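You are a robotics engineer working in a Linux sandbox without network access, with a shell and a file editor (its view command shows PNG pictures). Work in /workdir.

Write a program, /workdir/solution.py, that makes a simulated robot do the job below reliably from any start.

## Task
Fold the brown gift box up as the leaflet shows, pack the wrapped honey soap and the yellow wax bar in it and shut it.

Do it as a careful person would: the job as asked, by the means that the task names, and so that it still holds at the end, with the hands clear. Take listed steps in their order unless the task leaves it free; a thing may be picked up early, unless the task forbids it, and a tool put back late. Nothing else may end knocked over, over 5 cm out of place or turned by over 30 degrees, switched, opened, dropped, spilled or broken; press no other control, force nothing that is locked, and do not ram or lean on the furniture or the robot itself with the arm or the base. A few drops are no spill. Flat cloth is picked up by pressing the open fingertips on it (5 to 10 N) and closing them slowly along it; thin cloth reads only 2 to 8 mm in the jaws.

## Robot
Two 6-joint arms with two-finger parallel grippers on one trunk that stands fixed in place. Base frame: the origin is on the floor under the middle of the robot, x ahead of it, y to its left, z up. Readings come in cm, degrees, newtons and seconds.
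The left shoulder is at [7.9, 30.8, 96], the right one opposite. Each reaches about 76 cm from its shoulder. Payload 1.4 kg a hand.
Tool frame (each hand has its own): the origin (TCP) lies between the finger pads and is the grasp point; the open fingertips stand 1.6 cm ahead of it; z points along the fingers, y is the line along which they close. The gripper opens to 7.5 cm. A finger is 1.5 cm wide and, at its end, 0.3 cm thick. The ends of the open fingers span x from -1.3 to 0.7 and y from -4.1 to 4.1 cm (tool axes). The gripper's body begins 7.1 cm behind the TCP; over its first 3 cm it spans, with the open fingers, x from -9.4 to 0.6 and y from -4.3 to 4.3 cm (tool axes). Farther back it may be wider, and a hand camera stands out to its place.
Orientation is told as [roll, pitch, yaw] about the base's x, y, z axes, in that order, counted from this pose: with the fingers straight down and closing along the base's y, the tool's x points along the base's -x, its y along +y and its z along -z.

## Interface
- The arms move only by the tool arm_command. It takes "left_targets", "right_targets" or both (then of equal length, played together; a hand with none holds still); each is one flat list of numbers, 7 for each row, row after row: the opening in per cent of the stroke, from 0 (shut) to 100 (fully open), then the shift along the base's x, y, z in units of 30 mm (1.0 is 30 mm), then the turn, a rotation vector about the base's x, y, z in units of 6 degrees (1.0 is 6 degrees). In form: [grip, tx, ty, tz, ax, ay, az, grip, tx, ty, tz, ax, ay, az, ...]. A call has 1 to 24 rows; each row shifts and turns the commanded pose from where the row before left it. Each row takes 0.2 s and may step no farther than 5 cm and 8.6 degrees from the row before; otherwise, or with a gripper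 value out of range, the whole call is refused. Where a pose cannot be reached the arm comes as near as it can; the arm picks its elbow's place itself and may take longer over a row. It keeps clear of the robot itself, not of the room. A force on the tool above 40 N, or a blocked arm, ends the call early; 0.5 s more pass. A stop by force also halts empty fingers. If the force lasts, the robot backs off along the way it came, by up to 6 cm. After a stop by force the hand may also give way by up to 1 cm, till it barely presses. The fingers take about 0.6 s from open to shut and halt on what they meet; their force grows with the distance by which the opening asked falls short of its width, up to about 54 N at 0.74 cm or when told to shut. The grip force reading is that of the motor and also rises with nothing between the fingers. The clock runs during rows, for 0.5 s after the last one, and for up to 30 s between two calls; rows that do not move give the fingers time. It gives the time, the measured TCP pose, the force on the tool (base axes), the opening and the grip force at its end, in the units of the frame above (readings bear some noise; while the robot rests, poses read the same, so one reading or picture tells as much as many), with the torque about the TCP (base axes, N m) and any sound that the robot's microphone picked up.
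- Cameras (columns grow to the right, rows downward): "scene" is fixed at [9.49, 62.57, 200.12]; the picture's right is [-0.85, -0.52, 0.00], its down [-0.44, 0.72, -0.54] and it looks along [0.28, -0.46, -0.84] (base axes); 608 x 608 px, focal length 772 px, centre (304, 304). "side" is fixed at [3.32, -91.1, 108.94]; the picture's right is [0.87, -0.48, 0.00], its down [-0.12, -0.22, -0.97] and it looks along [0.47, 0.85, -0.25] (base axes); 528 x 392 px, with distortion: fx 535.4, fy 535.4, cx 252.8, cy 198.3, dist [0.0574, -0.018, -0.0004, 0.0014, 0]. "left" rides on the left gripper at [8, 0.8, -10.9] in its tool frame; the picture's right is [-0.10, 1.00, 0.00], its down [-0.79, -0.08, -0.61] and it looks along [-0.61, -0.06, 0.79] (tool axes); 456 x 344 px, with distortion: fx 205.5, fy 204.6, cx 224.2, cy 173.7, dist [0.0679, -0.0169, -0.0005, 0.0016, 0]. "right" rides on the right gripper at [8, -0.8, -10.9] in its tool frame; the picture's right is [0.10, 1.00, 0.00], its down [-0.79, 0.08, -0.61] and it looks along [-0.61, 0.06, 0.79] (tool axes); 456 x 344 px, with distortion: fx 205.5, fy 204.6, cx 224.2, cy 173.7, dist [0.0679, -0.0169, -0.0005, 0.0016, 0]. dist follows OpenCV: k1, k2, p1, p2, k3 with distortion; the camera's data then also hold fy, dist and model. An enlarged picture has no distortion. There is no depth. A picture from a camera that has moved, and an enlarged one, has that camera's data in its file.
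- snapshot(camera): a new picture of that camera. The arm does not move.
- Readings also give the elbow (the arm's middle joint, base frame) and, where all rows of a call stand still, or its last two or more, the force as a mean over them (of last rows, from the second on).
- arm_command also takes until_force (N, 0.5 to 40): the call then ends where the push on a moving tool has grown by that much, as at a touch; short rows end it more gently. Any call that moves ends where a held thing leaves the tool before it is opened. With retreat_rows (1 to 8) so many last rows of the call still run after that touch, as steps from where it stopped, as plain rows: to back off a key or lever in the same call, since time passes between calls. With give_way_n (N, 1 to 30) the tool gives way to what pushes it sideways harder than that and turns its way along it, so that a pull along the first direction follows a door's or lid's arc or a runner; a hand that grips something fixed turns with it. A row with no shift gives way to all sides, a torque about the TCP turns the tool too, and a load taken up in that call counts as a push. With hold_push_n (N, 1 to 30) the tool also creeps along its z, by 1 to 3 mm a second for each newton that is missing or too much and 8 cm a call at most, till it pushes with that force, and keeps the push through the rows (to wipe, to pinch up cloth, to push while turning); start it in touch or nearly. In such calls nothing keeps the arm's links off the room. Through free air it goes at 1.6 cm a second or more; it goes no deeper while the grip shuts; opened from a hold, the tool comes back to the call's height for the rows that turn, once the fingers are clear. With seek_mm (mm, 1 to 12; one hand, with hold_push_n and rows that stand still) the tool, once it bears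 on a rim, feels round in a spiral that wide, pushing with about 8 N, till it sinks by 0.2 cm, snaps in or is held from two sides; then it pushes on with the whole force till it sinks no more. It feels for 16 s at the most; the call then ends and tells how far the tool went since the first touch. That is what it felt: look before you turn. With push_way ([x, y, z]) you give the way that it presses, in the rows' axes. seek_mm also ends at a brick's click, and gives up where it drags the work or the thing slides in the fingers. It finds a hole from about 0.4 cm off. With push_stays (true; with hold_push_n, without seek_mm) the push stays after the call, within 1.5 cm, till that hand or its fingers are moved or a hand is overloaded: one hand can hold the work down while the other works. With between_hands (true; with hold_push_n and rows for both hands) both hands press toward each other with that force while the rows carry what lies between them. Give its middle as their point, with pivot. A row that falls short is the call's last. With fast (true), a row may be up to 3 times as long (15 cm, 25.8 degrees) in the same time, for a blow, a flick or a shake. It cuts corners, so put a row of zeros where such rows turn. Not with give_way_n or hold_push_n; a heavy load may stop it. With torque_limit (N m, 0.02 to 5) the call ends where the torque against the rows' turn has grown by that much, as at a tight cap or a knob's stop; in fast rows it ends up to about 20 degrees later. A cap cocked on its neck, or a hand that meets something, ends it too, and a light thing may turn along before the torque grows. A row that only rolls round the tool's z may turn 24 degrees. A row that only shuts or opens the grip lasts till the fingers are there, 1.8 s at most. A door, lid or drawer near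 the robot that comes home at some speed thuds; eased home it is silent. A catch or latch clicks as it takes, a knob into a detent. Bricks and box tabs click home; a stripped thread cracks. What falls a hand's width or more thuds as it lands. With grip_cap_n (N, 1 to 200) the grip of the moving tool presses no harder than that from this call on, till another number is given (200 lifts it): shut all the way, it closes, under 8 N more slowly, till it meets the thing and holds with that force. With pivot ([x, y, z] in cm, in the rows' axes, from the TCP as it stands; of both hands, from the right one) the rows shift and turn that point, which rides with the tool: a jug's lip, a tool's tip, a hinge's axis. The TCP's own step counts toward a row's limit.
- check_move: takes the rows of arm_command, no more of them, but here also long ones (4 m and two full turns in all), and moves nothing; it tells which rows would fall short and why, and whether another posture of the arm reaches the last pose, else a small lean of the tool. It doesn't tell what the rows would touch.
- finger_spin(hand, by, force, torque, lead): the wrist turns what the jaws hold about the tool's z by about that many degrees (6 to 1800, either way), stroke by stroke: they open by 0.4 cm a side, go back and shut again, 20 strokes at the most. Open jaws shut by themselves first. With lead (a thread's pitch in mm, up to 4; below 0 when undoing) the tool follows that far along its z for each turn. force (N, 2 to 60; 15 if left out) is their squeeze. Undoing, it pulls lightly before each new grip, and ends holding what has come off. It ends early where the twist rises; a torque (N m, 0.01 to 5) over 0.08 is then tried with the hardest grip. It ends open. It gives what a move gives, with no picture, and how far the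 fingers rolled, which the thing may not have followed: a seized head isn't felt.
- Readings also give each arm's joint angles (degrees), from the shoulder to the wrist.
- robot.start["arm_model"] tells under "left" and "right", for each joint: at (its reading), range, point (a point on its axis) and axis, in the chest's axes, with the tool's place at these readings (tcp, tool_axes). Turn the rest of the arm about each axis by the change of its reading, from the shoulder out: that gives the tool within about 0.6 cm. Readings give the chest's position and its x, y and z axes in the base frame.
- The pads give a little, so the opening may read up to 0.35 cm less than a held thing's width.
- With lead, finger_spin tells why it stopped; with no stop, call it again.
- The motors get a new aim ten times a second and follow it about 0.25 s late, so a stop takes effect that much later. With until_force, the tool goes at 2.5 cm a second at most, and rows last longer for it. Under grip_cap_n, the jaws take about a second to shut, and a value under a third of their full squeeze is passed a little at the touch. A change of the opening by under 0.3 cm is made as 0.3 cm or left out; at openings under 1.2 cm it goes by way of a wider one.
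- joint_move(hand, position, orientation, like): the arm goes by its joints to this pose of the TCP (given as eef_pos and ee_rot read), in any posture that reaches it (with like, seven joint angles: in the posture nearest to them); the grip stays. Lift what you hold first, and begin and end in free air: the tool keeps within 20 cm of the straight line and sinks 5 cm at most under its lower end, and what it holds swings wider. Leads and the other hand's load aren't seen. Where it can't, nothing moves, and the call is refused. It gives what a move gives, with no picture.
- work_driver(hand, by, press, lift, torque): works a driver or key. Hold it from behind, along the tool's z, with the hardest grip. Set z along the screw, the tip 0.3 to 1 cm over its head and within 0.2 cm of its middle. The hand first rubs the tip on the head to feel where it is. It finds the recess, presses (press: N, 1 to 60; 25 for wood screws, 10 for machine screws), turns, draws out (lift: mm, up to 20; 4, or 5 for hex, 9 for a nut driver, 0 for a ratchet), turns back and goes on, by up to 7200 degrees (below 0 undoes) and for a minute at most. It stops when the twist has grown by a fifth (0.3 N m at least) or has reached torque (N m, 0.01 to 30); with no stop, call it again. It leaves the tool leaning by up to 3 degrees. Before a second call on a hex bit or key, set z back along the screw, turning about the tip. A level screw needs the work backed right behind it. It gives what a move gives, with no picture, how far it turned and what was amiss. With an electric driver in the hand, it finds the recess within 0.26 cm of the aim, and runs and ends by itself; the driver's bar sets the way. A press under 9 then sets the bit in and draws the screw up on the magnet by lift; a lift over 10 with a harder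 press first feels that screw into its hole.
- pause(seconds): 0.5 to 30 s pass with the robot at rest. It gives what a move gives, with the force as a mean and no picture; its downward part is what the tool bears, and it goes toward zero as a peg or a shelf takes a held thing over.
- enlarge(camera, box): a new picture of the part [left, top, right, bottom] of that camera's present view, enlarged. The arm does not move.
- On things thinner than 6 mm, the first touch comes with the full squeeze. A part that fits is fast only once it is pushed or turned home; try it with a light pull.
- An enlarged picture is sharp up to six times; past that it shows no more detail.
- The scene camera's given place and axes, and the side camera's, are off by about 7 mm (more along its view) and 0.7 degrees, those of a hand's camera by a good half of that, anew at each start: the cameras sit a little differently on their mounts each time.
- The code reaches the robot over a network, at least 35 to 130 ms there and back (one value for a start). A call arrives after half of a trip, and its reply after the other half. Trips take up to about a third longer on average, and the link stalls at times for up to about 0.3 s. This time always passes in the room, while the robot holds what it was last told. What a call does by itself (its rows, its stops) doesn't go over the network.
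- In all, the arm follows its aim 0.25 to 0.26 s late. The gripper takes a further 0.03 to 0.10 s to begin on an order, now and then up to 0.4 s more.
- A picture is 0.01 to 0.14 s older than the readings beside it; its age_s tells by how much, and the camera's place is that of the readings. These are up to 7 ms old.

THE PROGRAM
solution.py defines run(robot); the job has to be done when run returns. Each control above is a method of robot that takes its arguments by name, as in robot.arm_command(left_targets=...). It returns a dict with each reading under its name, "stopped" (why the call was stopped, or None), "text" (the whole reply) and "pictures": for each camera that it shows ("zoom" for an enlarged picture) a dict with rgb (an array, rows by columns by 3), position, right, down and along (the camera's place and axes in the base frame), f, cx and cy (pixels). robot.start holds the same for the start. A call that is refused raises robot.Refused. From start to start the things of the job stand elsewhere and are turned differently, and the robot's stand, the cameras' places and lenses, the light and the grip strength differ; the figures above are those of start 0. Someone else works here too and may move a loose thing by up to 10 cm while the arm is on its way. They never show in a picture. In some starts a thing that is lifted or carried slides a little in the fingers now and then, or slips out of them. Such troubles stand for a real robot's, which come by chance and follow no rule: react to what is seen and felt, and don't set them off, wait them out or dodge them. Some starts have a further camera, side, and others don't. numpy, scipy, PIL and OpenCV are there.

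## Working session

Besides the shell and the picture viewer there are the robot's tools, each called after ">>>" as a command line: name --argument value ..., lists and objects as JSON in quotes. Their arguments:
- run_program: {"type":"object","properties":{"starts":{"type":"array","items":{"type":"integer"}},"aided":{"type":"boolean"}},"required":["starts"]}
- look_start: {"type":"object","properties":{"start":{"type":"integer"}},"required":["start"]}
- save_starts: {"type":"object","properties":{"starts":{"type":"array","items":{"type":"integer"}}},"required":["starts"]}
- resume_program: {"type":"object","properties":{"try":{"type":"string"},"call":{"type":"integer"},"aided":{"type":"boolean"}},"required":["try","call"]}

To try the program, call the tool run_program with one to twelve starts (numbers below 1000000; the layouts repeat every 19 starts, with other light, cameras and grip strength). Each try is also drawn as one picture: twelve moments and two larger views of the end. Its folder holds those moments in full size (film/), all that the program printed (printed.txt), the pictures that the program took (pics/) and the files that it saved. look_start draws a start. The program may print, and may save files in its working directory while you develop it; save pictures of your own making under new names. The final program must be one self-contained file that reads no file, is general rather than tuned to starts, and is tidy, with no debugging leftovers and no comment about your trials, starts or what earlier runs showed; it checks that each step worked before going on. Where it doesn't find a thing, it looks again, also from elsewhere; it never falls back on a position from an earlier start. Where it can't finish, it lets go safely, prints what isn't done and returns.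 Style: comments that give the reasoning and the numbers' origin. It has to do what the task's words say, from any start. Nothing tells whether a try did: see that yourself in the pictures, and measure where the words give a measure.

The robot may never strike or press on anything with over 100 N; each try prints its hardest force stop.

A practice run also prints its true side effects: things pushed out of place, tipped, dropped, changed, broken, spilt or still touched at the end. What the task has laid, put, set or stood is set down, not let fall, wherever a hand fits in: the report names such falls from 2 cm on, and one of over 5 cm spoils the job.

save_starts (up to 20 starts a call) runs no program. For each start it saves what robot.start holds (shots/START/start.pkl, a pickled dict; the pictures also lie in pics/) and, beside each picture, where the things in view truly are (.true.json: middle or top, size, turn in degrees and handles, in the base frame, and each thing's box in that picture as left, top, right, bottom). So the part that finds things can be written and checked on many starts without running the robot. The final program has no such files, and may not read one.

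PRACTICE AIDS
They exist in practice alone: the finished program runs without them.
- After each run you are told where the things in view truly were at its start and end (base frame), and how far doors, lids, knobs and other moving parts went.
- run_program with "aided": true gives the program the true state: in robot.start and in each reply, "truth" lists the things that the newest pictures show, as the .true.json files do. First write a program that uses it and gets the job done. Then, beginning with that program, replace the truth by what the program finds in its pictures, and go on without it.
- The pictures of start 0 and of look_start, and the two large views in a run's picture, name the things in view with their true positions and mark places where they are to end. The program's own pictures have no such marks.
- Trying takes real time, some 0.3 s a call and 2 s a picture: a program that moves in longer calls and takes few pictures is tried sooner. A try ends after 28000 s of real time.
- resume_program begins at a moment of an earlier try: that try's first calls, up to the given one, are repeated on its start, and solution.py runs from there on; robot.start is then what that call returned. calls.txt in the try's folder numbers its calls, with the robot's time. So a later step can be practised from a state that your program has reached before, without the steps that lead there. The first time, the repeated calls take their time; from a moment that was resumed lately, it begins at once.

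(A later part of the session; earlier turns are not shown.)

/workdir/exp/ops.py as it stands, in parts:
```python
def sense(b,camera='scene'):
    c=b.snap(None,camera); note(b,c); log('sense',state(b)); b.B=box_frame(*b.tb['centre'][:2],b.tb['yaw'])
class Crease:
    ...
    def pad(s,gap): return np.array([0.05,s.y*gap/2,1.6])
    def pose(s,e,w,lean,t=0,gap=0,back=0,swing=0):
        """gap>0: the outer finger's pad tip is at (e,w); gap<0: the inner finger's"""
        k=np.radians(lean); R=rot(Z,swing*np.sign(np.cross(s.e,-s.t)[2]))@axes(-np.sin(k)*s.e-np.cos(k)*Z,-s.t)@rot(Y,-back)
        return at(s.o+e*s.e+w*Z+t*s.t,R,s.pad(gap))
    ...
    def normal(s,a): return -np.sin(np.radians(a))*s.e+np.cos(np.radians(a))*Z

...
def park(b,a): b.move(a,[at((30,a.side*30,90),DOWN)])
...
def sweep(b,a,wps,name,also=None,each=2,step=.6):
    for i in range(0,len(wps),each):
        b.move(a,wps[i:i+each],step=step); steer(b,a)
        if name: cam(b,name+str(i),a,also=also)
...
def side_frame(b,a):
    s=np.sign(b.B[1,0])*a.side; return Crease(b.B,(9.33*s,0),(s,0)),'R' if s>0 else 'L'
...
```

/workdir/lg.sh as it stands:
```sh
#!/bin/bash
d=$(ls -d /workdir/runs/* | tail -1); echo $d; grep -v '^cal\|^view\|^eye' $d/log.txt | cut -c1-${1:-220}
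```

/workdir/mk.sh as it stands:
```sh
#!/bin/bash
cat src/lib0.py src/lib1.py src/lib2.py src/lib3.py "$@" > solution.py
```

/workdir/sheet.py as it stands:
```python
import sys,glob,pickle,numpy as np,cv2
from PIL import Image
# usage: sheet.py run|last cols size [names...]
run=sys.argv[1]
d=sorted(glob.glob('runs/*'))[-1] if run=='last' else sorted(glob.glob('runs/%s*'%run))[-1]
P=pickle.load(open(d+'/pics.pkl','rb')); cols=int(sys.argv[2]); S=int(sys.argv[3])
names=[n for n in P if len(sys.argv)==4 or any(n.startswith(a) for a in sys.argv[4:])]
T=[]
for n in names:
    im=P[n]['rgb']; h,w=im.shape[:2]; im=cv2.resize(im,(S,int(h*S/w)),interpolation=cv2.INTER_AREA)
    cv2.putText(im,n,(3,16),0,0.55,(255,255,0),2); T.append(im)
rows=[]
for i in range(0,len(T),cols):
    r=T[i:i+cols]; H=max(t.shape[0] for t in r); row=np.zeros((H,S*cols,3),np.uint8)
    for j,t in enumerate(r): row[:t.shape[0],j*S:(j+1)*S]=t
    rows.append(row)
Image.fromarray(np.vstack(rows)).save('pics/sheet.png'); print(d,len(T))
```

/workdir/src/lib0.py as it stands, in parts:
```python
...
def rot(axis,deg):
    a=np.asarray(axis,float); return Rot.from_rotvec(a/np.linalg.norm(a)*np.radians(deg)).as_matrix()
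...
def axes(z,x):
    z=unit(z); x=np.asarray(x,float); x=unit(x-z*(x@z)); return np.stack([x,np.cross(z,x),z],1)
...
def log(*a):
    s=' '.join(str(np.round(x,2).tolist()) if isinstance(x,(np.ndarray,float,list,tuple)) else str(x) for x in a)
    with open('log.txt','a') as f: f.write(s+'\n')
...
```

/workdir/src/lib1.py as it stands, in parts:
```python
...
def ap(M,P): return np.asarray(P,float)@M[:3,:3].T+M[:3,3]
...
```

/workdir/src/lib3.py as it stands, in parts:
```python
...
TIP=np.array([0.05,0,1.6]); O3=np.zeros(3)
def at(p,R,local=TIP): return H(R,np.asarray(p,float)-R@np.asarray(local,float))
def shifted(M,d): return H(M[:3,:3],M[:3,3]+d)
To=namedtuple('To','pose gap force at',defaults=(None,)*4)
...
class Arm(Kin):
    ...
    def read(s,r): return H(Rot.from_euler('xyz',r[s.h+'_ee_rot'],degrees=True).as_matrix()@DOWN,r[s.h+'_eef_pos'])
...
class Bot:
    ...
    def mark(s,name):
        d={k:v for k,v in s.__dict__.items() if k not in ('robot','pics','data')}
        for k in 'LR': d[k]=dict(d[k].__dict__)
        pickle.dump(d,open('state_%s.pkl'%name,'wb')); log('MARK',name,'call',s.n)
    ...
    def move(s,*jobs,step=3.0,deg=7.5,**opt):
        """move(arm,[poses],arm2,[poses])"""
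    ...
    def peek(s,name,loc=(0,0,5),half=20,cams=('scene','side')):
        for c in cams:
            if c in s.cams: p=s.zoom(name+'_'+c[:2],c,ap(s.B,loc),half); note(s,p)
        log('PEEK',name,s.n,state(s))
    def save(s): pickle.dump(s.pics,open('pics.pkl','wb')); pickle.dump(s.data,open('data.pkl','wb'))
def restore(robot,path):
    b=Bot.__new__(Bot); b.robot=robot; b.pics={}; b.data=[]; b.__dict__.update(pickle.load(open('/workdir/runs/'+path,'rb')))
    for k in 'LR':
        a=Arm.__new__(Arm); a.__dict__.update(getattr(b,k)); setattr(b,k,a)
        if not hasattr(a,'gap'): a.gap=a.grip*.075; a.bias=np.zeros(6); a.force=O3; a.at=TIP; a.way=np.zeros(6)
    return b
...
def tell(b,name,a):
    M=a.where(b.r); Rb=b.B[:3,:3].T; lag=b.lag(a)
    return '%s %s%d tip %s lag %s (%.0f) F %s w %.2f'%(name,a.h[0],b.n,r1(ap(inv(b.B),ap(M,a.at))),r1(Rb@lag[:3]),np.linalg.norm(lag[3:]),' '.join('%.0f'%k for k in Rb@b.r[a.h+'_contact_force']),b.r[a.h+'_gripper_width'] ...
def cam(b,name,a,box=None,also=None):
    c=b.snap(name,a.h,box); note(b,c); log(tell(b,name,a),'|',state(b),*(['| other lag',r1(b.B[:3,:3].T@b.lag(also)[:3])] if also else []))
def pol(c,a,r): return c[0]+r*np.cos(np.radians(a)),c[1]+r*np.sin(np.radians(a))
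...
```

>>> resume_program --try "045_start15" --call 112 --aided true

```text
start 15: the program ran to its end; ended at 444 s after 103 calls; force stops 0; side effects: none; picture: runs/047_start15/film.png
truly, at the start (base frame, cm): brown gift box middle [33.4, -0.6, 74.1], turned -14.0 degrees; wrapped honey soap middle [45.7, 46.3, 75.0], turned 114.0 degrees; brown gift box inside top [33.5, -0.2, 74.3], turned -14.0 degrees; yellow wax bar middle [31.9, -22.1, 74.8], turned -24.0 degrees; brown gift box front wall middle [31.4, -8.9, 74.1], turned to 0.0 degrees (shut 90.0, open 0.0); brown gift box right front ear middle [42.5, -11.4, 74.1], turned to -0.0 degrees (shut 90.0, open 0.0); brown gift box left front ear middle [20.3, -6.1, 74.1], turned to -0.0 degrees (shut 90.0, open 0.0); brown gift box tuck flap middle [39.2, 23.7, 74.1], turned to -0.0 degrees (shut 90.0, open 0.0); brown gift box left lid wing middle [27.1, 18.3, 74.1], turned to 0.0 degrees (shut 90.0, open 0.0); brown gift box lid middle [37.3, 15.9, 74.1], turned to -0.0 degrees (shut 90.0, open 0.0); brown gift box right outer wall middle [45.5, -3.5, 74.1], turned to -0.0 degrees (shut 90.0, open 0.0); brown gift box left outer wall middle [21.2, 2.3, 74.1], turned to -0.0 degrees (shut 90.0, open 0.0); brown gift box back wall middle [35.4, 7.7, 74.1], turned to -0.0 degrees (shut 90.0, open 0.0); brown gift box left back ear middle [24.3, 10.2, 74.1], turned to 0.0 degrees (shut 90.0, open 0.0); brown gift box right wall top middle [48.9, -4.3, 74.1], turned to 0.0 degrees (shut 90.0, open 0.0); brown gift box right lid wing middle [47.6, 13.4, 74.1], turned to 0.0 degrees (shut 90.0, open 0.0)
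truly, at the end (base frame, cm): brown gift box middle [37.6, 0.3, 74.1], turned -90.0 degrees; wrapped honey soap middle [45.7, 46.3, 75.0], turned 114.0 degrees; brown gift box inside top [38.0, 0.3, 74.3], turned -90.0 degrees; yellow wax bar middle [28.6, -22.2, 74.8], turned -26.0 degrees; brown gift box left inner wall middle [37.6, 19.7, 74.2], turned to -0.0 degrees (shut 90.0, open 0.0); brown gift box left wall top middle [37.6, 16.2, 74.2], turned to -0.1 degrees (shut 90.0, open 0.0); brown gift box left outer wall middle [37.6, 12.8, 74.2], turned to 0.1 degrees (shut 90.0, open 0.0); brown gift box left back ear middle [41.5, 9.5, 77.7], turned to 83.1 degrees (shut 90.0, open 0.0); brown gift box left front ear middle [33.7, 9.9, 77.6], turned to 74.9 degrees (shut 90.0, open 0.0); brown gift box right front ear middle [33.8, -9.0, 77.6], turned to 83.7 degrees (shut 90.0, open 0.0); brown gift box left lid wing middle [46.2, 10.8, 85.3], turned to 0.3 degrees (shut 90.0, open 0.0); brown gift box right lid wing middle [46.2, -10.3, 85.3], turned to 0.1 degrees (shut 90.0, open 0.0); brown gift box right wall top middle [37.5, -15.7, 74.2], turned to -0.0 degrees (shut 90.0, open 0.0); brown gift box right back ear middle [41.5, -9.0, 77.7], turned to 84.6 degrees (shut 90.0, open 0.0); brown gift box right inner wall middle [37.5, -19.2, 74.2], turned to -0.0 degrees (shut 90.0, open 0.0); brown gift box right outer wall middle [37.5, -12.2, 74.2], turned to 0.2 degrees (shut 90.0, open 0.0)
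truly, parts that move: brown gift box front wall turns from 90 (shut) to 0 (open) degrees: 0 at the start, 0 to 137.5 on the way, 77.1 at the end; brown gift box right front ear turns from 90 (shut) to 0 (open) degrees: -0 at the start, -5.3 to 140.4 on the way, 83.7 at the end; brown gift box left front ear turns from 90 (shut) to 0 (open) degrees: -0 at the start, -5.3 to 126.7 on the way, 74.9 at the end; brown gift box tuck flap turns from 90 (shut) to 0 (open) degrees: -0 at the start, -0 to 17.7 on the way, 16.8 at the end; brown gift box left lid wing turns from 90 (shut) to 0 (open) degrees: 0 at the start, 0 to 0.4 on the way, 0.3 at the end; brown gift box lid turns from 90 (shut) to 0 (open) degrees: -0 at the start, -0.6 to 1.2 on the way, -0.6 at the end; brown gift box right outer wall turns from 90 (shut) to 0 (open) degrees: -0 at the start, -0 to 0.5 on the way, 0.2 at the end; brown gift box left outer wall turns from 90 (shut) to 0 (open) degrees: -0 at the start, -0 to 0.2 on the way, 0.1 at the end
```

```bash
cd /workdir && ./lg.sh 150
```

```text
/workdir/runs/047_start15
PEEK tipped 116 back=69 tuck=17 | box 0.0 0.2 0.0 tilt 11
under r119 tip -2.1 -10.4 0.8 lag 0.3 -0.0 0.1 (1) F 1 -0 -1 w 0.00 |  | box 0.0 0.2 0.0 tilt 11
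held l125 tip 2.0 1.3 0.1 lag 0.2 -0.6 0.3 (2) F -1 1 24 w 0.00 | back=68 front=12 | box 0.1 0.1 -1.0
f0 r127 tip -2.0 -9.8 2.4 lag 0.2 0.1 0.3 (1) F 1 -4 -4 w 0.00 | front=30 | box 0.1 0.1 -1.0 | other lag 0.2 -0.6 0.3
f2 r129 tip -1.9 -7.8 4.5 lag 0.1 0.1 0.0 (1) F 5 -6 -6 w 0.00 | front=58 | box 0.1 0.1 -1.0 | other lag 0.2 -0.6 0.3
f4 r131 tip -1.9 -5.1 5.1 lag 0.1 -0.0 0.0 (1) F -1 -4 -0 w 0.00 | front=90 | box 0.1 0.1 -1.0 | other lag 0.2 -0.6 0.3
f6 r133 tip -1.8 -2.6 4.1 lag 0.0 0.0 0.2 (1) F -1 -4 3 w 0.00 | front=123 | box 0.1 0.1 -1.0 | other lag 0.2 -0.6 0.3
f8 r135 tip -1.8 -1.9 3.6 lag 0.0 0.0 0.1 (1) F -3 -4 5 w 0.00 | front=135 | box 0.1 0.1 -1.0 | other lag 0.2 -0.6 0.3
f10 r137 tip -1.8 -1.7 3.4 lag 0.0 0.2 -0.1 (2) F -2 -5 8 w 0.00 | fearL=-4 fearR=-4 front=137 | box 0.1 0.1 -1.0 | other lag 0.2 -0.6 0.3
PEEK f140 139  | box 0.1 0.1 -1.0
front r143 tip -0.5 -12.3 7.9 lag 0.5 -0.1 0.1 (1) F 0 0 -2 w 0.00 | fearL=-1 fearR=-1 front=82 | box 0.1 0.1 -1.0
sense  | box 0.1 0.1 -1.0
MARK front call 147
pinch l149 tip 3.0 -5.5 3.0 lag -0.0 -0.4 0.5 (1) F -1 1 0 w 0.23
swung l153 tip -1.5 -2.6 3.7 lag 0.0 -0.2 0.1 (0) F 0 0 -0 w 0.23
sense  | box 4.2 0.1 -94.0
PEEK B 159  | box 0.0 0.0 0.0
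MARK B call 159
level left -0.07 [0.0, 0.0, 0.04]
earR-1_0 r165 tip 12.2 -3.7 1.7 lag 0.1 -0.4 0.2 (1) F 1 1 -1 w 0.00 | back=70 fearR=42 front=88 | box 0.0 0.0 0.0
earR-1_2 r167 tip 9.2 -2.7 2.1 lag 0.1 0.3 -0.2 (1) F 2 1 0 w 0.00 | fearR=87 front=82 | box 0.0 0.0 0.0
earR-1_4 r169 tip 6.0 -2.9 2.1 lag 0.0 0.4 -0.2 (1) F 1 0 1 w 0.00 | fearR=140 front=77 | box 0.0 0.0 0.0
setR-1 r172 tip 17.3 -3.0 3.8 lag -0.0 0.3 0.2 (1) F -1 -1 -3 w 0.00 | fearR=84 | box 0.0 -0.1 0.0
earR+1_0 r175 tip 12.1 3.6 1.7 lag 0.2 0.5 0.2 (1) F 1 2 -2 w 0.00 | back=78 bearR=40 | box 0.0 -0.1 0.0
earR+1_2 r177 tip 9.0 2.2 2.1 lag 0.4 0.3 -0.2 (2) F 2 1 1 w 0.00 | bearR=96 | box 0.0 -0.1 0.0
earR+1_4 r179 tip 6.0 2.7 2.0 lag 0.0 -0.2 -0.1 (1) F 1 -0 3 w 0.00 | back=73 bearR=142 | box 0.0 -0.1 0.0
setR+1 r182 tip 17.4 2.6 4.0 lag -0.1 0.1 0.0 (1) F -1 -0 -0 w 0.00 | bearR=85 | box 0.0 0.0 0.0
sense  | box 0.0 0.0 0.0
PEEK earsright 187  | box 0.0 0.0 0.0
level right -0.08 [0.0, 0.0, 0.31]
earL-1_0 l193 tip -12.4 -3.8 1.7 lag 0.1 -0.3 0.2 (1) F -0 -2 2 w 0.00 | fearL=39 front=86 | box 0.0 0.0 0.0
earL-1_2 l195 tip -9.2 -2.7 1.8 lag -0.1 0.2 0.1 (1) F -3 1 4 w 0.00 | fearL=89 front=82 | box 0.0 0.0 0.0
earL-1_4 l197 tip -6.6 -1.9 1.9 lag 0.6 -0.6 -0.0 (1) F -5 -2 2 w 0.00 | back=71 bearL=-3 fearL=126 front=77 | box 0.0 0.0 0.0
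setL-1 l200 tip -17.4 -2.6 3.7 lag 0.1 -0.1 0.3 (1) F 0 0 -1 w 0.00 | bearL=-1 fearL=75 | box 0.0 0.0 0.0
earL+1_0 l203 tip -12.1 3.7 1.5 lag -0.2 0.3 0.4 (1) F -1 2 -1 w 0.00 | back=79 bearL=41 | box 0.0 0.0 0.0
earL+1_2 l205 tip -9.1 2.3 1.9 lag -0.2 0.1 -0.0 (2) F -1 0 1 w 0.00 | bearL=93 | box 0.0 0.0 0.0
earL+1_4 l207 tip -6.0 2.7 2.1 lag -0.0 -0.2 -0.2 (2) F -1 -1 -1 w 0.00 | back=74 bearL=138 | box 0.0 0.0 0.0
setL+1 l210 tip -17.3 2.6 3.6 lag -0.1 0.1 0.4 (0) F 1 -1 -0 w 0.00 | bearL=83 | box 0.0 0.0 0.0
sense  | box 0.0 0.0 0.0
PEEK earsleft 215  | box 0.0 0.0 0.0
MARK ears call 215
```

```bash
cd /workdir && python3 sheet.py last 2 520 earsleft earL-1_4 earR+1_4; cp exp/ops.py old/ops_047.py
```

```text
runs/047_start15 4
```

View /workdir/pics/sheet.png

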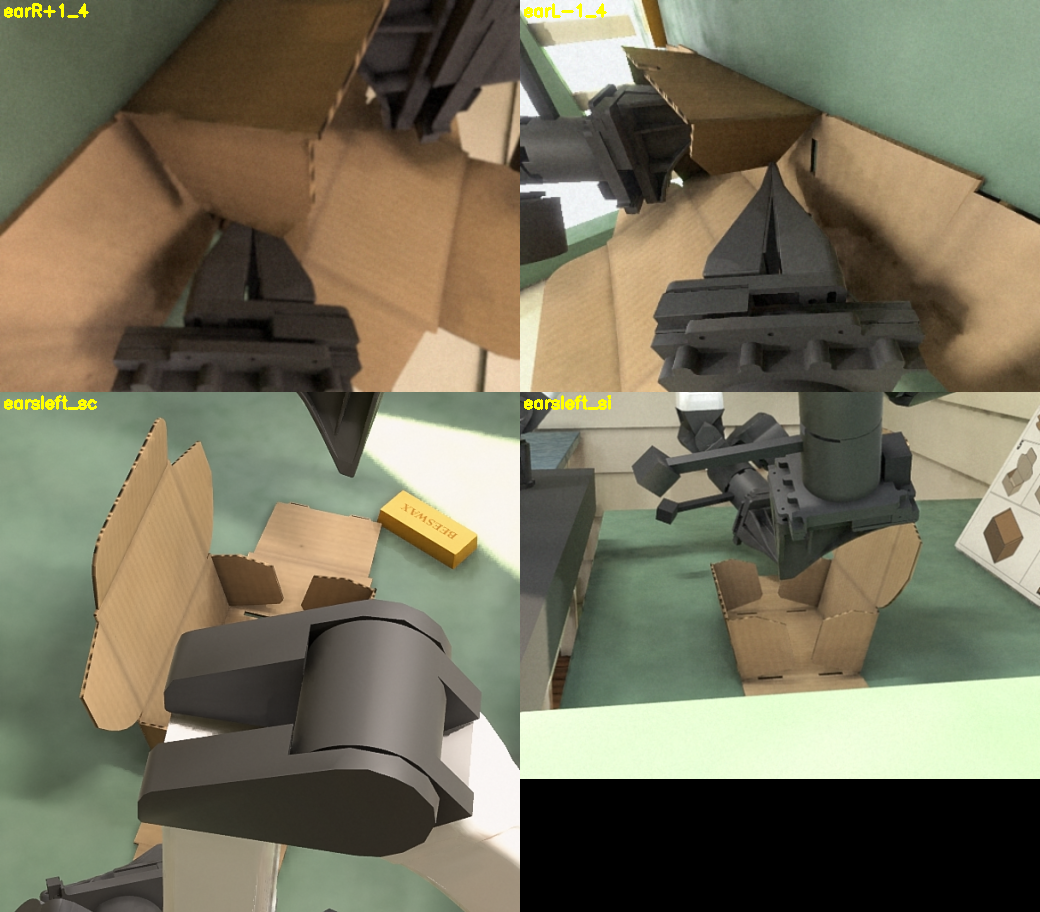

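```bash
cd /workdir
cat >> exp/ops.py <<'E'
def pinch_front(b,a,wall=84):
    c,_=side_frame(b,a); s=c.e@b.B[:3,0]; k=np.radians(25)
    R=rot(b.B[:3,0],90-wall)@axes(-np.sin(k)*c.e-np.cos(k)*Z,c.e)
    p=ap(b.B,[4.5*s,-5.4-3.6*np.cos(np.radians(wall)),3.7]); M=at(p,R)
    b.move(a,[To(shifted(M,7*Z-.7*c.t),5,O3,TIP),shifted(M,-.5*c.t)],step=1.5); b.move(a,[To(M,0),To(),To()],grip_cap_n=25); log(tell(b,'pinch',a)); return M
def side_wall(b,a,o):
    c,name=side_frame(b,a); t=-3.2; M=pinch_front(b,o)
    b.move(o,[shifted(M,2.2*Z)],step=.5); cam(b,'lifted',o)
    P=lambda e,w,lean=50,g=0:c.pose(e,w,lean,t,-g,back=8*(50-lean)/50)
    b.move(a,[To(P(16,5),0,O3,TIP),P(15.5,.9)],step=1.5); b.move(a,[P(11.3,.9)],step=.8); cam(b,'under',a)
    b.move(o,[shifted(M,.2*Z),To(force=-12*Z)],step=.5); cam(b,'down',a,also=o)
    sweep(b,a,[To(P(*pol((0,.1),k,11.2)),force=1.3*c.normal(k)) for k in (15,35,55,75,90,98)],'up',o)
    def roll(phi,r,lean,slack=None,g=None,f=3.5):
        e,w=pol(pol((0,6.44),45+phi/2,.68),phi,r); n=c.normal(phi); e+=.14*np.sin(np.radians(phi))+.3*(phi<180); w-=.14*np.cos(np.radians(phi))
        g=slack-e if g is None else g
        return To(P(e,w,lean,g),g,f*(n if phi<=200 else n[2]*Z),c.pad(-g))
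    sweep(b,a,[roll(120,4.5,40,g=2),roll(140,4.5,28,g=4),roll(160,4.3,14,g=6),roll(180,4.2,4,g=6.2)],'roll',o); b.peek('r180')
    sweep(b,a,[roll(195,4.1,0,1.0),roll(210,4,0,.6),roll(225,4,0,.3),roll(240,4,0,.14),roll(255,4,0,.14)],'die',o,each=1); b.peek('r255')
    b.move(a,[To(P(-.82,2.6,0,.96),0,O3,c.pad(-.96)),To(),To()],grip_cap_n=30); cam(b,'click',a,also=o)
    b.move(a,[To(gap=3),To(),To()],grip_cap_n=200); a.bias*=0; b.move(a,[P(-1.8,9,0,3)],step=1); cam(b,'off',a)
    b.move(o,[To(force=O3),To(gap=4),To(),To()],grip_cap_n=200); b.move(o,[shifted(M,8*Z)],step=1.5); park(b,o); park(b,a)
E
cat > exp/e29.py <<'E'
def run(robot):
    b=restore(robot,'047_start15/state_ears.pkl')
    try:
        side_wall(b,b.R,b.L); sense(b); b.peek('end'); b.mark('side1')
    finally: b.save()
E
./mk.sh exp/ops.py exp/e29.py
```

```text
(no output)
```

>>> resume_program --try "047_start15" --call 215 --aided true

```text
start 15: the program ran to its end; ended at 493 s after 45 calls; force stops 0; side effects: none; picture: runs/048_start15/film.png
truly, at the start (base frame, cm): brown gift box middle [33.4, -0.6, 74.1], turned -14.0 degrees; wrapped honey soap middle [45.7, 46.3, 75.0], turned 114.0 degrees; brown gift box inside top [33.5, -0.2, 74.3], turned -14.0 degrees; yellow wax bar middle [31.9, -22.1, 74.8], turned -24.0 degrees; brown gift box front wall middle [31.4, -8.9, 74.1], turned to 0.0 degrees (shut 90.0, open 0.0); brown gift box right front ear middle [42.5, -11.4, 74.1], turned to -0.0 degrees (shut 90.0, open 0.0); brown gift box left front ear middle [20.3, -6.1, 74.1], turned to -0.0 degrees (shut 90.0, open 0.0); brown gift box tuck flap middle [39.2, 23.7, 74.1], turned to -0.0 degrees (shut 90.0, open 0.0); brown gift box left lid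 wing middle [27.1, 18.3, 74.1], turned to 0.0 degrees (shut 90.0, open 0.0); brown gift box lid middle [37.3, 15.9, 74.1], turned to -0.0 degrees (shut 90.0, open 0.0); brown gift box right outer wall middle [45.5, -3.5, 74.1], turned to -0.0 degrees (shut 90.0, open 0.0); brown gift box left outer wall middle [21.2, 2.3, 74.1], turned to -0.0 degrees (shut 90.0, open 0.0); brown gift box back wall middle [35.4, 7.7, 74.1], turned to -0.0 degrees (shut 90.0, open 0.0); brown gift box left back ear middle [24.3, 10.2, 74.1], turned to 0.0 degrees (shut 90.0, open 0.0); brown gift box right wall top middle [48.9, -4.3, 74.1], turned to 0.0 degrees (shut 90.0, open 0.0); brown gift box right lid wing middle [47.6, 13.4, 74.1], turned to 0.0 degrees (shut 90.0, open 0.0)
truly, at the end (base frame, cm): brown gift box middle [38.2, 0.3, 74.1], turned -90.0 degrees; wrapped honey soap middle [45.7, 46.3, 75.0], turned 114.0 degrees; brown gift box inside top [38.6, 0.3, 74.3], turned -90.0 degrees; yellow wax bar middle [28.6, -22.2, 74.8], turned -26.0 degrees; brown gift box left inner wall middle [38.1, 19.7, 74.2], turned to -0.0 degrees (shut 90.0, open 0.0); brown gift box right inner wall middle [38.2, -19.1, 74.3], turned to -0.1 degrees (shut 90.0, open 0.0); brown gift box left wall top middle [38.1, 16.3, 74.2], turned to -0.1 degrees (shut 90.0, open 0.0); brown gift box right wall top middle [38.2, -15.7, 74.2], turned to -0.0 degrees (shut 90.0, open 0.0); brown gift box left front ear middle [34.6, 9.9, 77.4], turned to 74.8 degrees (shut 90.0, open 0.0); brown gift box left outer wall middle [38.2, 12.8, 74.2], turned to 0.1 degrees (shut 90.0, open 0.0); brown gift box right front ear middle [34.7, -9.0, 77.5], turned to 83.8 degrees (shut 90.0, open 0.0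); brown gift box right outer wall middle [38.2, -12.2, 74.2], turned to 0.7 degrees (shut 90.0, open 0.0); brown gift box left lid wing middle [46.9, 10.8, 85.2], turned to 0.3 degrees (shut 90.0, open 0.0); brown gift box right lid wing middle [47.0, -10.2, 85.2], turned to 0.1 degrees (shut 90.0, open 0.0); brown gift box left back ear middle [42.2, 9.6, 77.7], turned to 83.0 degrees (shut 90.0, open 0.0); brown gift box right back ear middle [42.2, -8.9, 77.7], turned to 84.5 degrees (shut 90.0, open 0.0)
truly, parts that move: brown gift box front wall turns from 90 (shut) to 0 (open) degrees: 0 at the start, 0 to 137.5 on the way, 82.2 at the end; brown gift box right front ear turns from 90 (shut) to 0 (open) degrees: -0 at the start, -5.3 to 140.4 on the way, 83.8 at the end; brown gift box left front ear turns from 90 (shut) to 0 (open) degrees: -0 at the start, -5.3 to 126.7 on the way, 74.8 at the end; brown gift box tuck flap turns from 90 (shut) to 0 (open) degrees: -0 at the start, -0 to 17.7 on the way, 16.6 at the end; brown gift box left lid wing turns from 90 (shut) to 0 (open) degrees: 0 at the start, 0 to 0.4 on the way, 0.3 at the end; brown gift box lid turns from 90 (shut) to 0 (open) degrees: -0 at the start, -0.7 to 1.2 on the way, -0.6 at the end; brown gift box right outer wall turns from 90 (shut) to 0 (open) degrees: -0 at the start, -0 to 2 on the way, 0.7 at the end; brown gift box left outer wall turns from 90 (shut) to 0 (open) degrees: -0 at the start, -0 to 0.2 on the way, 0.1 at the end
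```

```bash
cd /workdir && ./lg.sh 190
```

```text
/workdir/runs/048_start15
pinch l217 tip -4.6 -5.7 3.3 lag 0.1 -0.1 0.4 (1) F 3 3 -1 w 2.61
lifted l219 tip -4.7 -5.8 5.5 lag 0.2 -0.0 0.4 (1) F 1 1 -0 w 0.26 |  | box 0.1 -0.1 0.0 tilt 7
under r222 tip 20.9 -3.2 0.8 lag -0.3 -0.0 0.1 (1) F 3 2 -1 w 0.00 | front=82 outerR=2 | box -1.3 -0.1 1.0 tilt 3
down r224 tip 20.9 -3.3 0.7 lag -0.3 0.1 0.2 (1) F 2 1 -1 w 0.00 | outerR=1 | box -0.1 0.6 0.0 | other lag 0.4 -0.3 0.0
up0 r226 tip 18.2 -3.3 6.7 lag 0.3 0.1 -0.2 (1) F 1 2 -1 w 0.00 |  | box -0.1 0.6 0.0 | other lag 0.3 -0.3 0.0
up2 r228 tip 12.0 -3.4 11.0 lag 0.2 0.2 -0.1 (1) F 0 2 -0 w 0.00 |  | box -0.1 0.6 0.0 | other lag 0.3 -0.3 0.0
up4 r230 tip 7.8 -3.2 11.1 lag -0.1 -0.0 0.1 (1) F 0 1 0 w 0.00 |  | box -0.1 0.6 0.0 | other lag 0.3 -0.3 0.0
roll0 r232 tip 6.1 -3.4 9.5 lag -0.1 0.2 0.5 (1) F 2 -3 0 w 3.99 |  | box -0.1 0.6 0.0 | other lag 0.3 -0.3 0.0
roll2 r234 tip 5.7 -3.7 6.4 lag -1.0 0.5 0.6 (3) F 1 -1 -0 w 6.27 |  | box -0.1 0.6 0.0 | other lag 0.3 -0.3 0.0
PEEK r180 236  | box -0.1 0.6 0.0
die0 r238 tip 5.5 -3.5 5.6 lag -0.7 0.3 0.3 (4) F 3 -3 0 w 5.54 |  | box -0.1 0.6 0.0 | other lag 0.3 -0.3 0.0
die1 r240 tip 4.9 -3.0 5.0 lag 0.3 -0.2 -0.1 (3) F -0 -0 1 w 4.75 |  | box -0.1 0.6 0.0 | other lag 0.3 -0.3 0.0
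die2 r242 tip 5.4 -3.0 4.2 lag 0.3 -0.2 -0.2 (3) F 2 0 1 w 3.86 |  | box -0.1 0.6 0.0 | other lag 0.3 -0.3 0.0
die3 r244 tip 6.2 -2.9 3.7 lag 0.4 -0.3 -0.5 (2) F -1 -1 6 w 2.97 | fearR=88 | box -0.1 0.6 0.0 | other lag 0.3 -0.3 0.0
die4 r246 tip 7.3 -3.2 2.6 lag 0.2 -0.0 0.1 (2) F -2 -0 2 w 1.98 | fearR=86 | box -0.1 0.6 0.0 | other lag 0.3 -0.3 0.0
PEEK r255 248  | box -0.1 0.6 0.0
click r250 tip 8.3 -3.2 2.5 lag 0.2 0.0 0.1 (1) F -3 2 -0 w 0.20 | fearR=91 | box 0.0 0.6 0.0 | other lag 0.2 -0.3 0.0
off r253 tip 8.6 -3.3 8.7 lag -0.0 0.1 0.3 (1) F -0 0 -2 w 3.04 | fearR=84 | box 0.0 0.6 0.0
sense  | box 0.0 0.6 0.0
PEEK end 260  | box 0.0 0.0 0.0
MARK side1 call 260
```

```bash
cd /workdir && python3 - <<'E'
s=open('exp/ops.py').read()
s=s.replace("p=ap(b.B,[4.5*s,","p=ap(b.B,[-2.6*s,").replace("b.move(a,[To(M,0),To(),To()],grip_cap_n=25)","b.move(a,[To(M,0)]+[To()]*4,grip_cap_n=25)")
s=s.replace("b.move(o,[shifted(M,.2*Z),To(force=-12*Z)],step=.5); cam(b,'down',a,also=o)","""b.move(o,[shifted(M,.3*Z),To(gap=3),To(),To()],step=.5); M=shifted(M,-7*c.e); b.move(o,[M,To(gap=0)]+[To()]*4+[To(force=-12*Z)],step=1.5); cam(b,'down',a,also=o)""")
s=s.replace("(15,35,55,75,90,98)],'up',o)","(15,35,55,75,90,98)],'up',o); assert b.ang['outer'+name]>40")
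open('exp/ops.py','w').write(s)
E
./mk.sh exp/ops.py exp/e29.py
```

```text
(no output)
```

>>> resume_program --try "047_start15" --call 215 --aided true

```text
start 15: the program ran to its end; ended at 498 s after 46 calls; force stops 0; side effects: none; picture: runs/049_start15/film.png
truly, at the start (base frame, cm): brown gift box middle [33.4, -0.6, 74.1], turned -14.0 degrees; wrapped honey soap middle [45.7, 46.3, 75.0], turned 114.0 degrees; brown gift box inside top [33.5, -0.2, 74.3], turned -14.0 degrees; yellow wax bar middle [31.9, -22.1, 74.8], turned -24.0 degrees; brown gift box front wall middle [31.4, -8.9, 74.1], turned to 0.0 degrees (shut 90.0, open 0.0); brown gift box right front ear middle [42.5, -11.4, 74.1], turned to -0.0 degrees (shut 90.0, open 0.0); brown gift box left front ear middle [20.3, -6.1, 74.1], turned to -0.0 degrees (shut 90.0, open 0.0); brown gift box tuck flap middle [39.2, 23.7, 74.1], turned to -0.0 degrees (shut 90.0, open 0.0); brown gift box left lid wing middle [27.1, 18.3, 74.1], turned to 0.0 degrees (shut 90.0, open 0.0); brown gift box lid middle [37.3, 15.9, 74.1], turned to -0.0 degrees (shut 90.0, open 0.0); brown gift box right outer wall middle [45.5, -3.5, 74.1], turned to -0.0 degrees (shut 90.0, open 0.0); brown gift box left outer wall middle [21.2, 2.3, 74.1], turned to -0.0 degrees (shut 90.0, open 0.0); brown gift box back wall middle [35.4, 7.7, 74.1], turned to -0.0 degrees (shut 90.0, open 0.0); brown gift box left back ear middle [24.3, 10.2, 74.1], turned to 0.0 degrees (shut 90.0, open 0.0); brown gift box right wall top middle [48.9, -4.3, 74.1], turned to 0.0 degrees (shut 90.0, open 0.0); brown gift box right lid wing middle [47.6, 13.4, 74.1], turned to 0.0 degrees (shut 90.0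, open 0.0)
truly, at the end (base frame, cm): brown gift box middle [37.4, 1.8, 74.1], turned -90.0 degrees; wrapped honey soap middle [45.7, 46.3, 75.0], turned 114.0 degrees; brown gift box inside top [37.8, 1.8, 74.3], turned -90.0 degrees; yellow wax bar middle [28.6, -22.2, 74.8], turned -27.0 degrees; brown gift box left inner wall middle [37.5, 21.2, 74.2], turned to -0.0 degrees (shut 90.0, open 0.0); brown gift box right wall top middle [37.3, -11.6, 79.3], turned to 34.1 degrees (shut 90.0, open 0.0); brown gift box left front ear middle [33.9, 11.4, 77.4], turned to 74.8 degrees (shut 90.0, open 0.0); brown gift box left outer wall middle [37.4, 14.3, 74.2], turned to 0.1 degrees (shut 90.0, open 0.0); brown gift box right inner wall middle [37.3, -9.1, 81.4], turned to 62.3 degrees (shut 90.0, open 0.0); brown gift box left lid wing middle [45.9, 12.3, 85.3], turned to 0.3 degrees (shut 90.0, open 0.0); brown gift box left back ear middle [41.3, 11.1, 77.7], turned to 83.0 degrees (shut 90.0, open 0.0); brown gift box right outer wall middle [37.3, -9.6, 76.6], turned to 50.1 degrees (shut 90.0, open 0.0); brown gift box right front ear middle [33.8, -7.4, 77.5], turned to 83.8 degrees (shut 90.0, open 0.0); brown gift box right lid wing middle [45.8, -8.8, 85.3], turned to 0.1 degrees (shut 90.0, open 0.0); brown gift box right back ear middle [41.2, -7.4, 77.7], turned to 84.6 degrees (shut 90.0, open 0.0); brown gift box front wall middle [31.5, 1.8, 77.2], turned to 82.1 degrees (shut 90.0, open 0.0)
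truly, parts that move: brown gift box front wall turns from 90 (shut) to 0 (open) degrees: 0 at the start, 0 to 84 on the way, 82.1 at the end; brown gift box right front ear turns from 90 (shut) to 0 (open) degrees: -0 at the start, -0 to 93.1 on the way, 83.8 at the end; brown gift box left front ear turns from 90 (shut) to 0 (open) degrees: -0 at the start, -0 to 74.9 on the way, 74.8 at the end; brown gift box tuck flap turns from 90 (shut) to 0 (open) degrees: -0 at the start, -0 to 16.6 on the way, 16.6 at the end; brown gift box left lid wing turns from 90 (shut) to 0 (open) degrees: 0 at the start, 0 to 0.3 on the way, 0.3 at the end; brown gift box lid turns from 90 (shut) to 0 (open) degrees: -0 at the start, -0.7 to -0 on the way, -0.7 at the end; brown gift box right outer wall turns from 90 (shut) to 0 (open) degrees: -0 at the start, -0 to 90.7 on the way, 50.1 at the end; brown gift box left outer wall turns from 90 (shut) to 0 (open) degrees: -0 at the start, -0 to 0.1 on the way, 0.1 at the end
```

```bash
cd /workdir && ./lg.sh 190
```

```text
/workdir/runs/049_start15
pinch l217 tip 2.6 -5.8 3.3 lag 0.0 0.1 0.4 (1) F 0 0 1 w 2.21
lifted l219 tip 2.4 -5.9 5.4 lag 0.2 0.1 0.5 (1) F 1 0 -0 w 0.26 | front=76 | box 0.0 -0.1 -1.0 tilt 8
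under r222 tip 21.2 -3.1 0.6 lag -0.6 -0.1 0.3 (1) F 3 1 -1 w 0.00 | front=78 outerR=2 | box -1.3 -0.3 0.0 tilt 6
down r225 tip 21.1 -3.2 0.6 lag -0.4 -0.0 0.3 (1) F 2 1 -0 w 0.00 | front=84 innerR=2 topR=2 | box -1.5 -0.2 0.0 | other lag 0.1 0.4 0.5
up0 r227 tip 18.7 -3.1 6.6 lag -0.2 -0.1 -0.0 (1) F 1 2 -3 w 0.00 | innerR=11 outerR=20 topR=12 | box -1.5 -0.2 0.0 | other lag 0.2 0.3 0.5
up2 r229 tip 12.0 -3.5 11.0 lag 0.2 0.3 -0.1 (1) F 2 2 -0 w 0.00 | innerR=8 outerR=62 topR=8 | box -1.5 -0.2 0.0 | other lag 0.2 0.3 0.5
up4 r231 tip 7.7 -3.3 11.1 lag 0.1 0.1 0.1 (1) F 1 1 1 w 0.00 | bearR=88 fearR=88 innerR=6 outerR=85 topR=7 | box -1.6 -0.2 0.0 | other lag 0.2 0.3 0.5
roll0 r233 tip 6.1 -3.5 9.7 lag -0.1 0.3 0.3 (1) F 3 2 -1 w 4.03 | bearR=91 fearR=93 innerR=12 outerR=91 topR=16 | box -1.6 -0.2 0.0 | other lag 0.2 0.3 0.5
roll2 r235 tip 4.5 -3.4 7.3 lag 0.1 0.2 -0.2 (1) F 0 -2 4 w 6.34 | bearR=97 fearR=90 innerR=20 outerR=90 topR=64 | box -1.6 -0.2 0.0 | other lag 0.2 0.3 0.5
PEEK r180 237  | box -1.6 -0.2 0.0
die0 r239 tip 4.9 -3.3 6.3 lag -0.1 0.1 -0.3 (1) F 2 -2 6 w 5.54 | bearR=90 innerR=44 outerR=87 topR=65 | box -1.6 -0.2 0.0 | other lag 0.2 0.3 0.5
die1 r241 tip 4.9 -3.2 5.1 lag 0.3 0.0 -0.2 (1) F -1 1 4 w 4.72 | bearR=89 innerR=75 outerR=88 topR=58 | box -1.6 -0.2 0.0 | other lag 0.2 0.3 0.5
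die2 r243 tip 4.9 -2.8 4.2 lag 0.9 -0.4 -0.2 (2) F -1 -1 4 w 3.83 | innerR=88 topR=55 | box -1.6 -0.2 0.0 | other lag 0.2 0.3 0.5
die3 r245 tip 5.0 -2.8 3.6 lag 1.5 -0.4 -0.4 (5) F -5 1 5 w 2.97 | innerR=97 topR=52 | box -1.6 -0.2 0.0 | other lag 0.2 0.3 0.5
die4 r247 tip 5.9 -2.8 3.5 lag 1.6 -0.4 -0.8 (7) F -2 -4 8 w 2.21 | innerR=109 topR=47 | box -1.6 -0.2 0.0 | other lag 0.2 0.3 0.5
PEEK r255 249  | box -1.6 -0.2 0.0
click r251 tip 6.6 -2.8 3.4 lag 1.9 -0.4 -0.8 (10) F -9 2 6 w 1.82 | innerR=116 | box -1.5 -0.2 0.0 | other lag 0.2 0.3 0.5
off r254 tip 8.4 -3.8 9.0 lag 0.2 0.6 0.0 (1) F -1 0 -2 w 3.00 | bearR=85 fearR=84 innerR=63 outerR=51 topR=34 | box -1.5 -0.2 0.0
sense front=82 | box -1.5 -0.2 0.0
PEEK end 261  | box 0.0 0.0 0.0
MARK side1 call 261
```

```bash
cd /workdir && python3 - <<'E'
s=open('exp/ops.py').read()
s=s.replace("cam(b,'down',a,also=o)","sense(b,a.h); c,name=side_frame(b,a)")
s=s.replace("b.move(a,[To(P(-.82,2.6,0,.96),0,O3,c.pad(-.96)),To(),To()],grip_cap_n=30); cam(b,'click',a,also=o)","b.move(a,[To(P(-.82,2.8,0,.96),0,O3,c.pad(-.96))]+[To()]*5,grip_cap_n=30); cam(b,'click',a,also=o); b.peek('click'); b.mark('click')")
open('exp/ops.py','w').write(s)
E
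./mk.sh exp/ops.py exp/e29.py
```

```text
(no output)
```

>>> resume_program --try "047_start15" --call 215 --aided true

```text
start 15: the program ran to its end; ended at 502 s after 49 calls; force stops 0; side effects: none; picture: runs/050_start15/film.png
truly, at the start (base frame, cm): brown gift box middle [33.4, -0.6, 74.1], turned -14.0 degrees; wrapped honey soap middle [45.7, 46.3, 75.0], turned 114.0 degrees; brown gift box inside top [33.5, -0.2, 74.3], turned -14.0 degrees; yellow wax bar middle [31.9, -22.1, 74.8], turned -24.0 degrees; brown gift box front wall middle [31.4, -8.9, 74.1], turned to 0.0 degrees (shut 90.0, open 0.0); brown gift box right front ear middle [42.5, -11.4, 74.1], turned to -0.0 degrees (shut 90.0, open 0.0); brown gift box left front ear middle [20.3, -6.1, 74.1], turned to -0.0 degrees (shut 90.0, open 0.0); brown gift box tuck flap middle [39.2, 23.7, 74.1], turned to -0.0 degrees (shut 90.0, open 0.0); brown gift box left lid wing middle [27.1, 18.3, 74.1], turned to 0.0 degrees (shut 90.0, open 0.0); brown gift box lid middle [37.3, 15.9, 74.1], turned to -0.0 degrees (shut 90.0, open 0.0); brown gift box right outer wall middle [45.5, -3.5, 74.1], turned to -0.0 degrees (shut 90.0, open 0.0); brown gift box left outer wall middle [21.2, 2.3, 74.1], turned to -0.0 degrees (shut 90.0, open 0.0); brown gift box back wall middle [35.4, 7.7, 74.1], turned to -0.0 degrees (shut 90.0, open 0.0); brown gift box left back ear middle [24.3, 10.2, 74.1], turned to 0.0 degrees (shut 90.0, open 0.0); brown gift box right wall top middle [48.9, -4.3, 74.1], turned to 0.0 degrees (shut 90.0, open 0.0); brown gift box right lid wing middle [47.6, 13.4, 74.1], turned to 0.0 degrees (shut 90.0, open 0.0)
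truly, at the end (base frame, cm): brown gift box middle [37.4, 2.0, 74.1], turned -90.0 degrees; wrapped honey soap middle [45.7, 46.3, 75.0], turned 114.0 degrees; brown gift box inside top [37.8, 2.0, 74.3], turned -90.0 degrees; yellow wax bar middle [28.6, -22.2, 74.8], turned -27.0 degrees; brown gift box left inner wall middle [37.5, 21.4, 74.2], turned to -0.1 degrees (shut 90.0, open 0.0); brown gift box right wall top middle [37.3, -11.3, 79.4], turned to 34.2 degrees (shut 90.0, open 0.0); brown gift box left front ear middle [33.9, 11.7, 77.4], turned to 74.8 degrees (shut 90.0, open 0.0); brown gift box left outer wall middle [37.5, 14.5, 74.2], turned to 0.2 degrees (shut 90.0, open 0.0); brown gift box left lid wing middle [45.8, 12.5, 85.3], turned to 0.3 degrees (shut 90.0, open 0.0); brown gift box right inner wall middle [37.4, -8.7, 81.3], turned to 65.0 degrees (shut 90.0, open 0.0); brown gift box left back ear middle [41.3, 11.3, 77.7], turned to 83.0 degrees (shut 90.0, open 0.0); brown gift box right outer wall middle [37.4, -9.3, 76.6], turned to 50.6 degrees (shut 90.0, open 0.0); brown gift box right front ear middle [33.9, -7.2, 77.5], turned to 83.8 degrees (shut 90.0, open 0.0); brown gift box right lid wing middle [45.8, -8.5, 85.3], turned to 0.1 degrees (shut 90.0, open 0.0); brown gift box right back ear middle [41.2, -7.2, 77.7], turned to 84.7 degrees (shut 90.0, open 0.0); brown gift box front wall middle [31.6, 2.0, 77.2], turned to 82.1 degrees (shut 90.0, open 0.0)
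truly, parts that move: brown gift box front wall turns from 90 (shut) to 0 (open) degrees: 0 at the start, 0 to 84.1 on the way, 82.1 at the end; brown gift box right front ear turns from 90 (shut) to 0 (open) degrees: -0 at the start, -0 to 93 on the way, 83.8 at the end; brown gift box left front ear turns from 90 (shut) to 0 (open) degrees: -0 at the start, -0 to 74.9 on the way, 74.8 at the end; brown gift box tuck flap turns from 90 (shut) to 0 (open) degrees: -0 at the start, -0 to 16.6 on the way, 16.6 at the end; brown gift box left lid wing turns from 90 (shut) to 0 (open) degrees: 0 at the start, 0 to 0.3 on the way, 0.3 at the end; brown gift box lid turns from 90 (shut) to 0 (open) degrees: -0 at the start, -0.7 to -0 on the way, -0.6 at the end; brown gift box right outer wall turns from 90 (shut) to 0 (open) degrees: -0 at the start, -0 to 90.6 on the way, 50.6 at the end; brown gift box left outer wall turns from 90 (shut) to 0 (open) degrees: -0 at the start, -0 to 0.2 on the way, 0.2 at the end
```

```bash
cd /workdir && ./lg.sh 190;  python3 sheet.py last 4 330 die click r255
```

```text
/workdir/runs/050_start15
pinch l217 tip 2.6 -5.8 3.3 lag 0.0 0.1 0.4 (1) F 0 -0 0 w 2.21
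lifted l219 tip 2.4 -5.9 5.4 lag 0.2 0.1 0.5 (1) F 0 0 -0 w 0.26 | front=75 | box -0.1 -0.2 -1.0 tilt 9
under r222 tip 21.1 -3.0 0.6 lag -0.5 -0.2 0.3 (1) F 3 1 -1 w 0.00 | front=78 outerR=3 | box -1.3 -0.3 1.0 tilt 7
sense front=84 innerR=2 topR=2 | box -1.7 -0.2 0.0
up0 r227 tip 18.5 -3.2 6.6 lag 0.0 -0.0 -0.1 (1) F 1 3 -1 w 0.00 | innerR=10 outerR=27 topR=11 | box 0.0 0.0 0.0 | other lag 0.2 0.3 0.5
up2 r229 tip 12.3 -3.5 11.0 lag -0.0 0.3 -0.0 (1) F 1 -0 -1 w 0.00 | fearR=86 innerR=7 outerR=69 topR=8 | box 0.0 0.0 0.0 | other lag 0.2 0.3 0.5
up4 r231 tip 7.8 -3.2 11.2 lag -0.0 0.0 -0.0 (1) F 2 -1 0 w 0.00 | bearR=90 fearR=90 innerR=8 outerR=90 topR=9 | box 0.0 0.0 0.0 | other lag 0.2 0.3 0.5
roll0 r233 tip 5.5 -3.3 10.2 lag 0.5 0.1 -0.1 (1) F 3 -4 3 w 4.03 | bearR=93 fearR=93 innerR=14 topR=33 | box 0.0 0.0 0.0 | other lag 0.2 0.3 0.5
roll2 r235 tip 4.8 -3.3 6.9 lag -0.2 0.1 0.2 (1) F 1 -2 3 w 6.04 | bearR=94 fearR=89 innerR=25 outerR=88 topR=68 | box 0.0 0.0 0.0 | other lag 0.2 0.3 0.5
PEEK r180 237  | box 0.0 0.0 0.0
die0 r239 tip 5.3 -3.3 5.8 lag -0.5 0.1 0.1 (2) F 5 -4 4 w 5.45 | bearR=88 innerR=49 outerR=86 topR=64 | box 0.0 0.0 0.0 | other lag 0.2 0.3 0.5
die1 r241 tip 5.3 -3.3 4.9 lag -0.0 0.1 -0.0 (1) F 0 1 4 w 4.75 | bearR=90 innerR=64 outerR=88 topR=61 | box 0.0 0.0 0.0 | other lag 0.2 0.3 0.5
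die2 r243 tip 5.5 -3.2 4.2 lag 0.3 0.0 -0.2 (1) F -3 4 4 w 3.86 | bearR=89 innerR=78 topR=58 | box 0.0 0.0 0.0 | other lag 0.2 0.3 0.5
  >> 244 stopped in row 2 (right hand): the held thing left the tool; the commanded pose is now the measured one
die3 r246 tip 6.5 -3.0 3.6 lag 0.1 -0.2 -0.4 (1) F -1 -1 6 w 2.90 | bearR=90 innerR=99 outerR=89 topR=50 | box 0.0 0.0 0.0 | other lag 0.2 0.3 0.6
die4 r248 tip 7.2 -3.0 3.6 lag 0.3 -0.2 -0.9 (2) F 0 1 12 w 2.15 | innerR=110 topR=47 | box 0.0 0.0 0.0 | other lag 0.3 0.3 0.6
PEEK r255 250  | box 0.0 0.0 0.0
click r252 tip 7.8 -3.0 3.5 lag 0.7 -0.2 -0.7 (2) F -1 -0 11 w 1.85 | innerR=115 | box 0.0 0.0 0.0 | other lag 0.3 0.3 0.6
PEEK click 254  | box 0.0 0.0 0.0
MARK click call 254
off r257 tip 8.5 -3.3 8.7 lag 0.1 0.1 0.3 (1) F -0 0 -0 w 3.00 | bearR=85 fearR=84 innerR=67 outerR=56 topR=35 | box 0.0 0.0 0.0
sense front=82 innerR=65 outerR=51 topR=34 | box 0.0 0.0 0.0
PEEK end 264  | box 0.0 0.0 0.0
MARK side1 call 264
runs/050_start15 10
```

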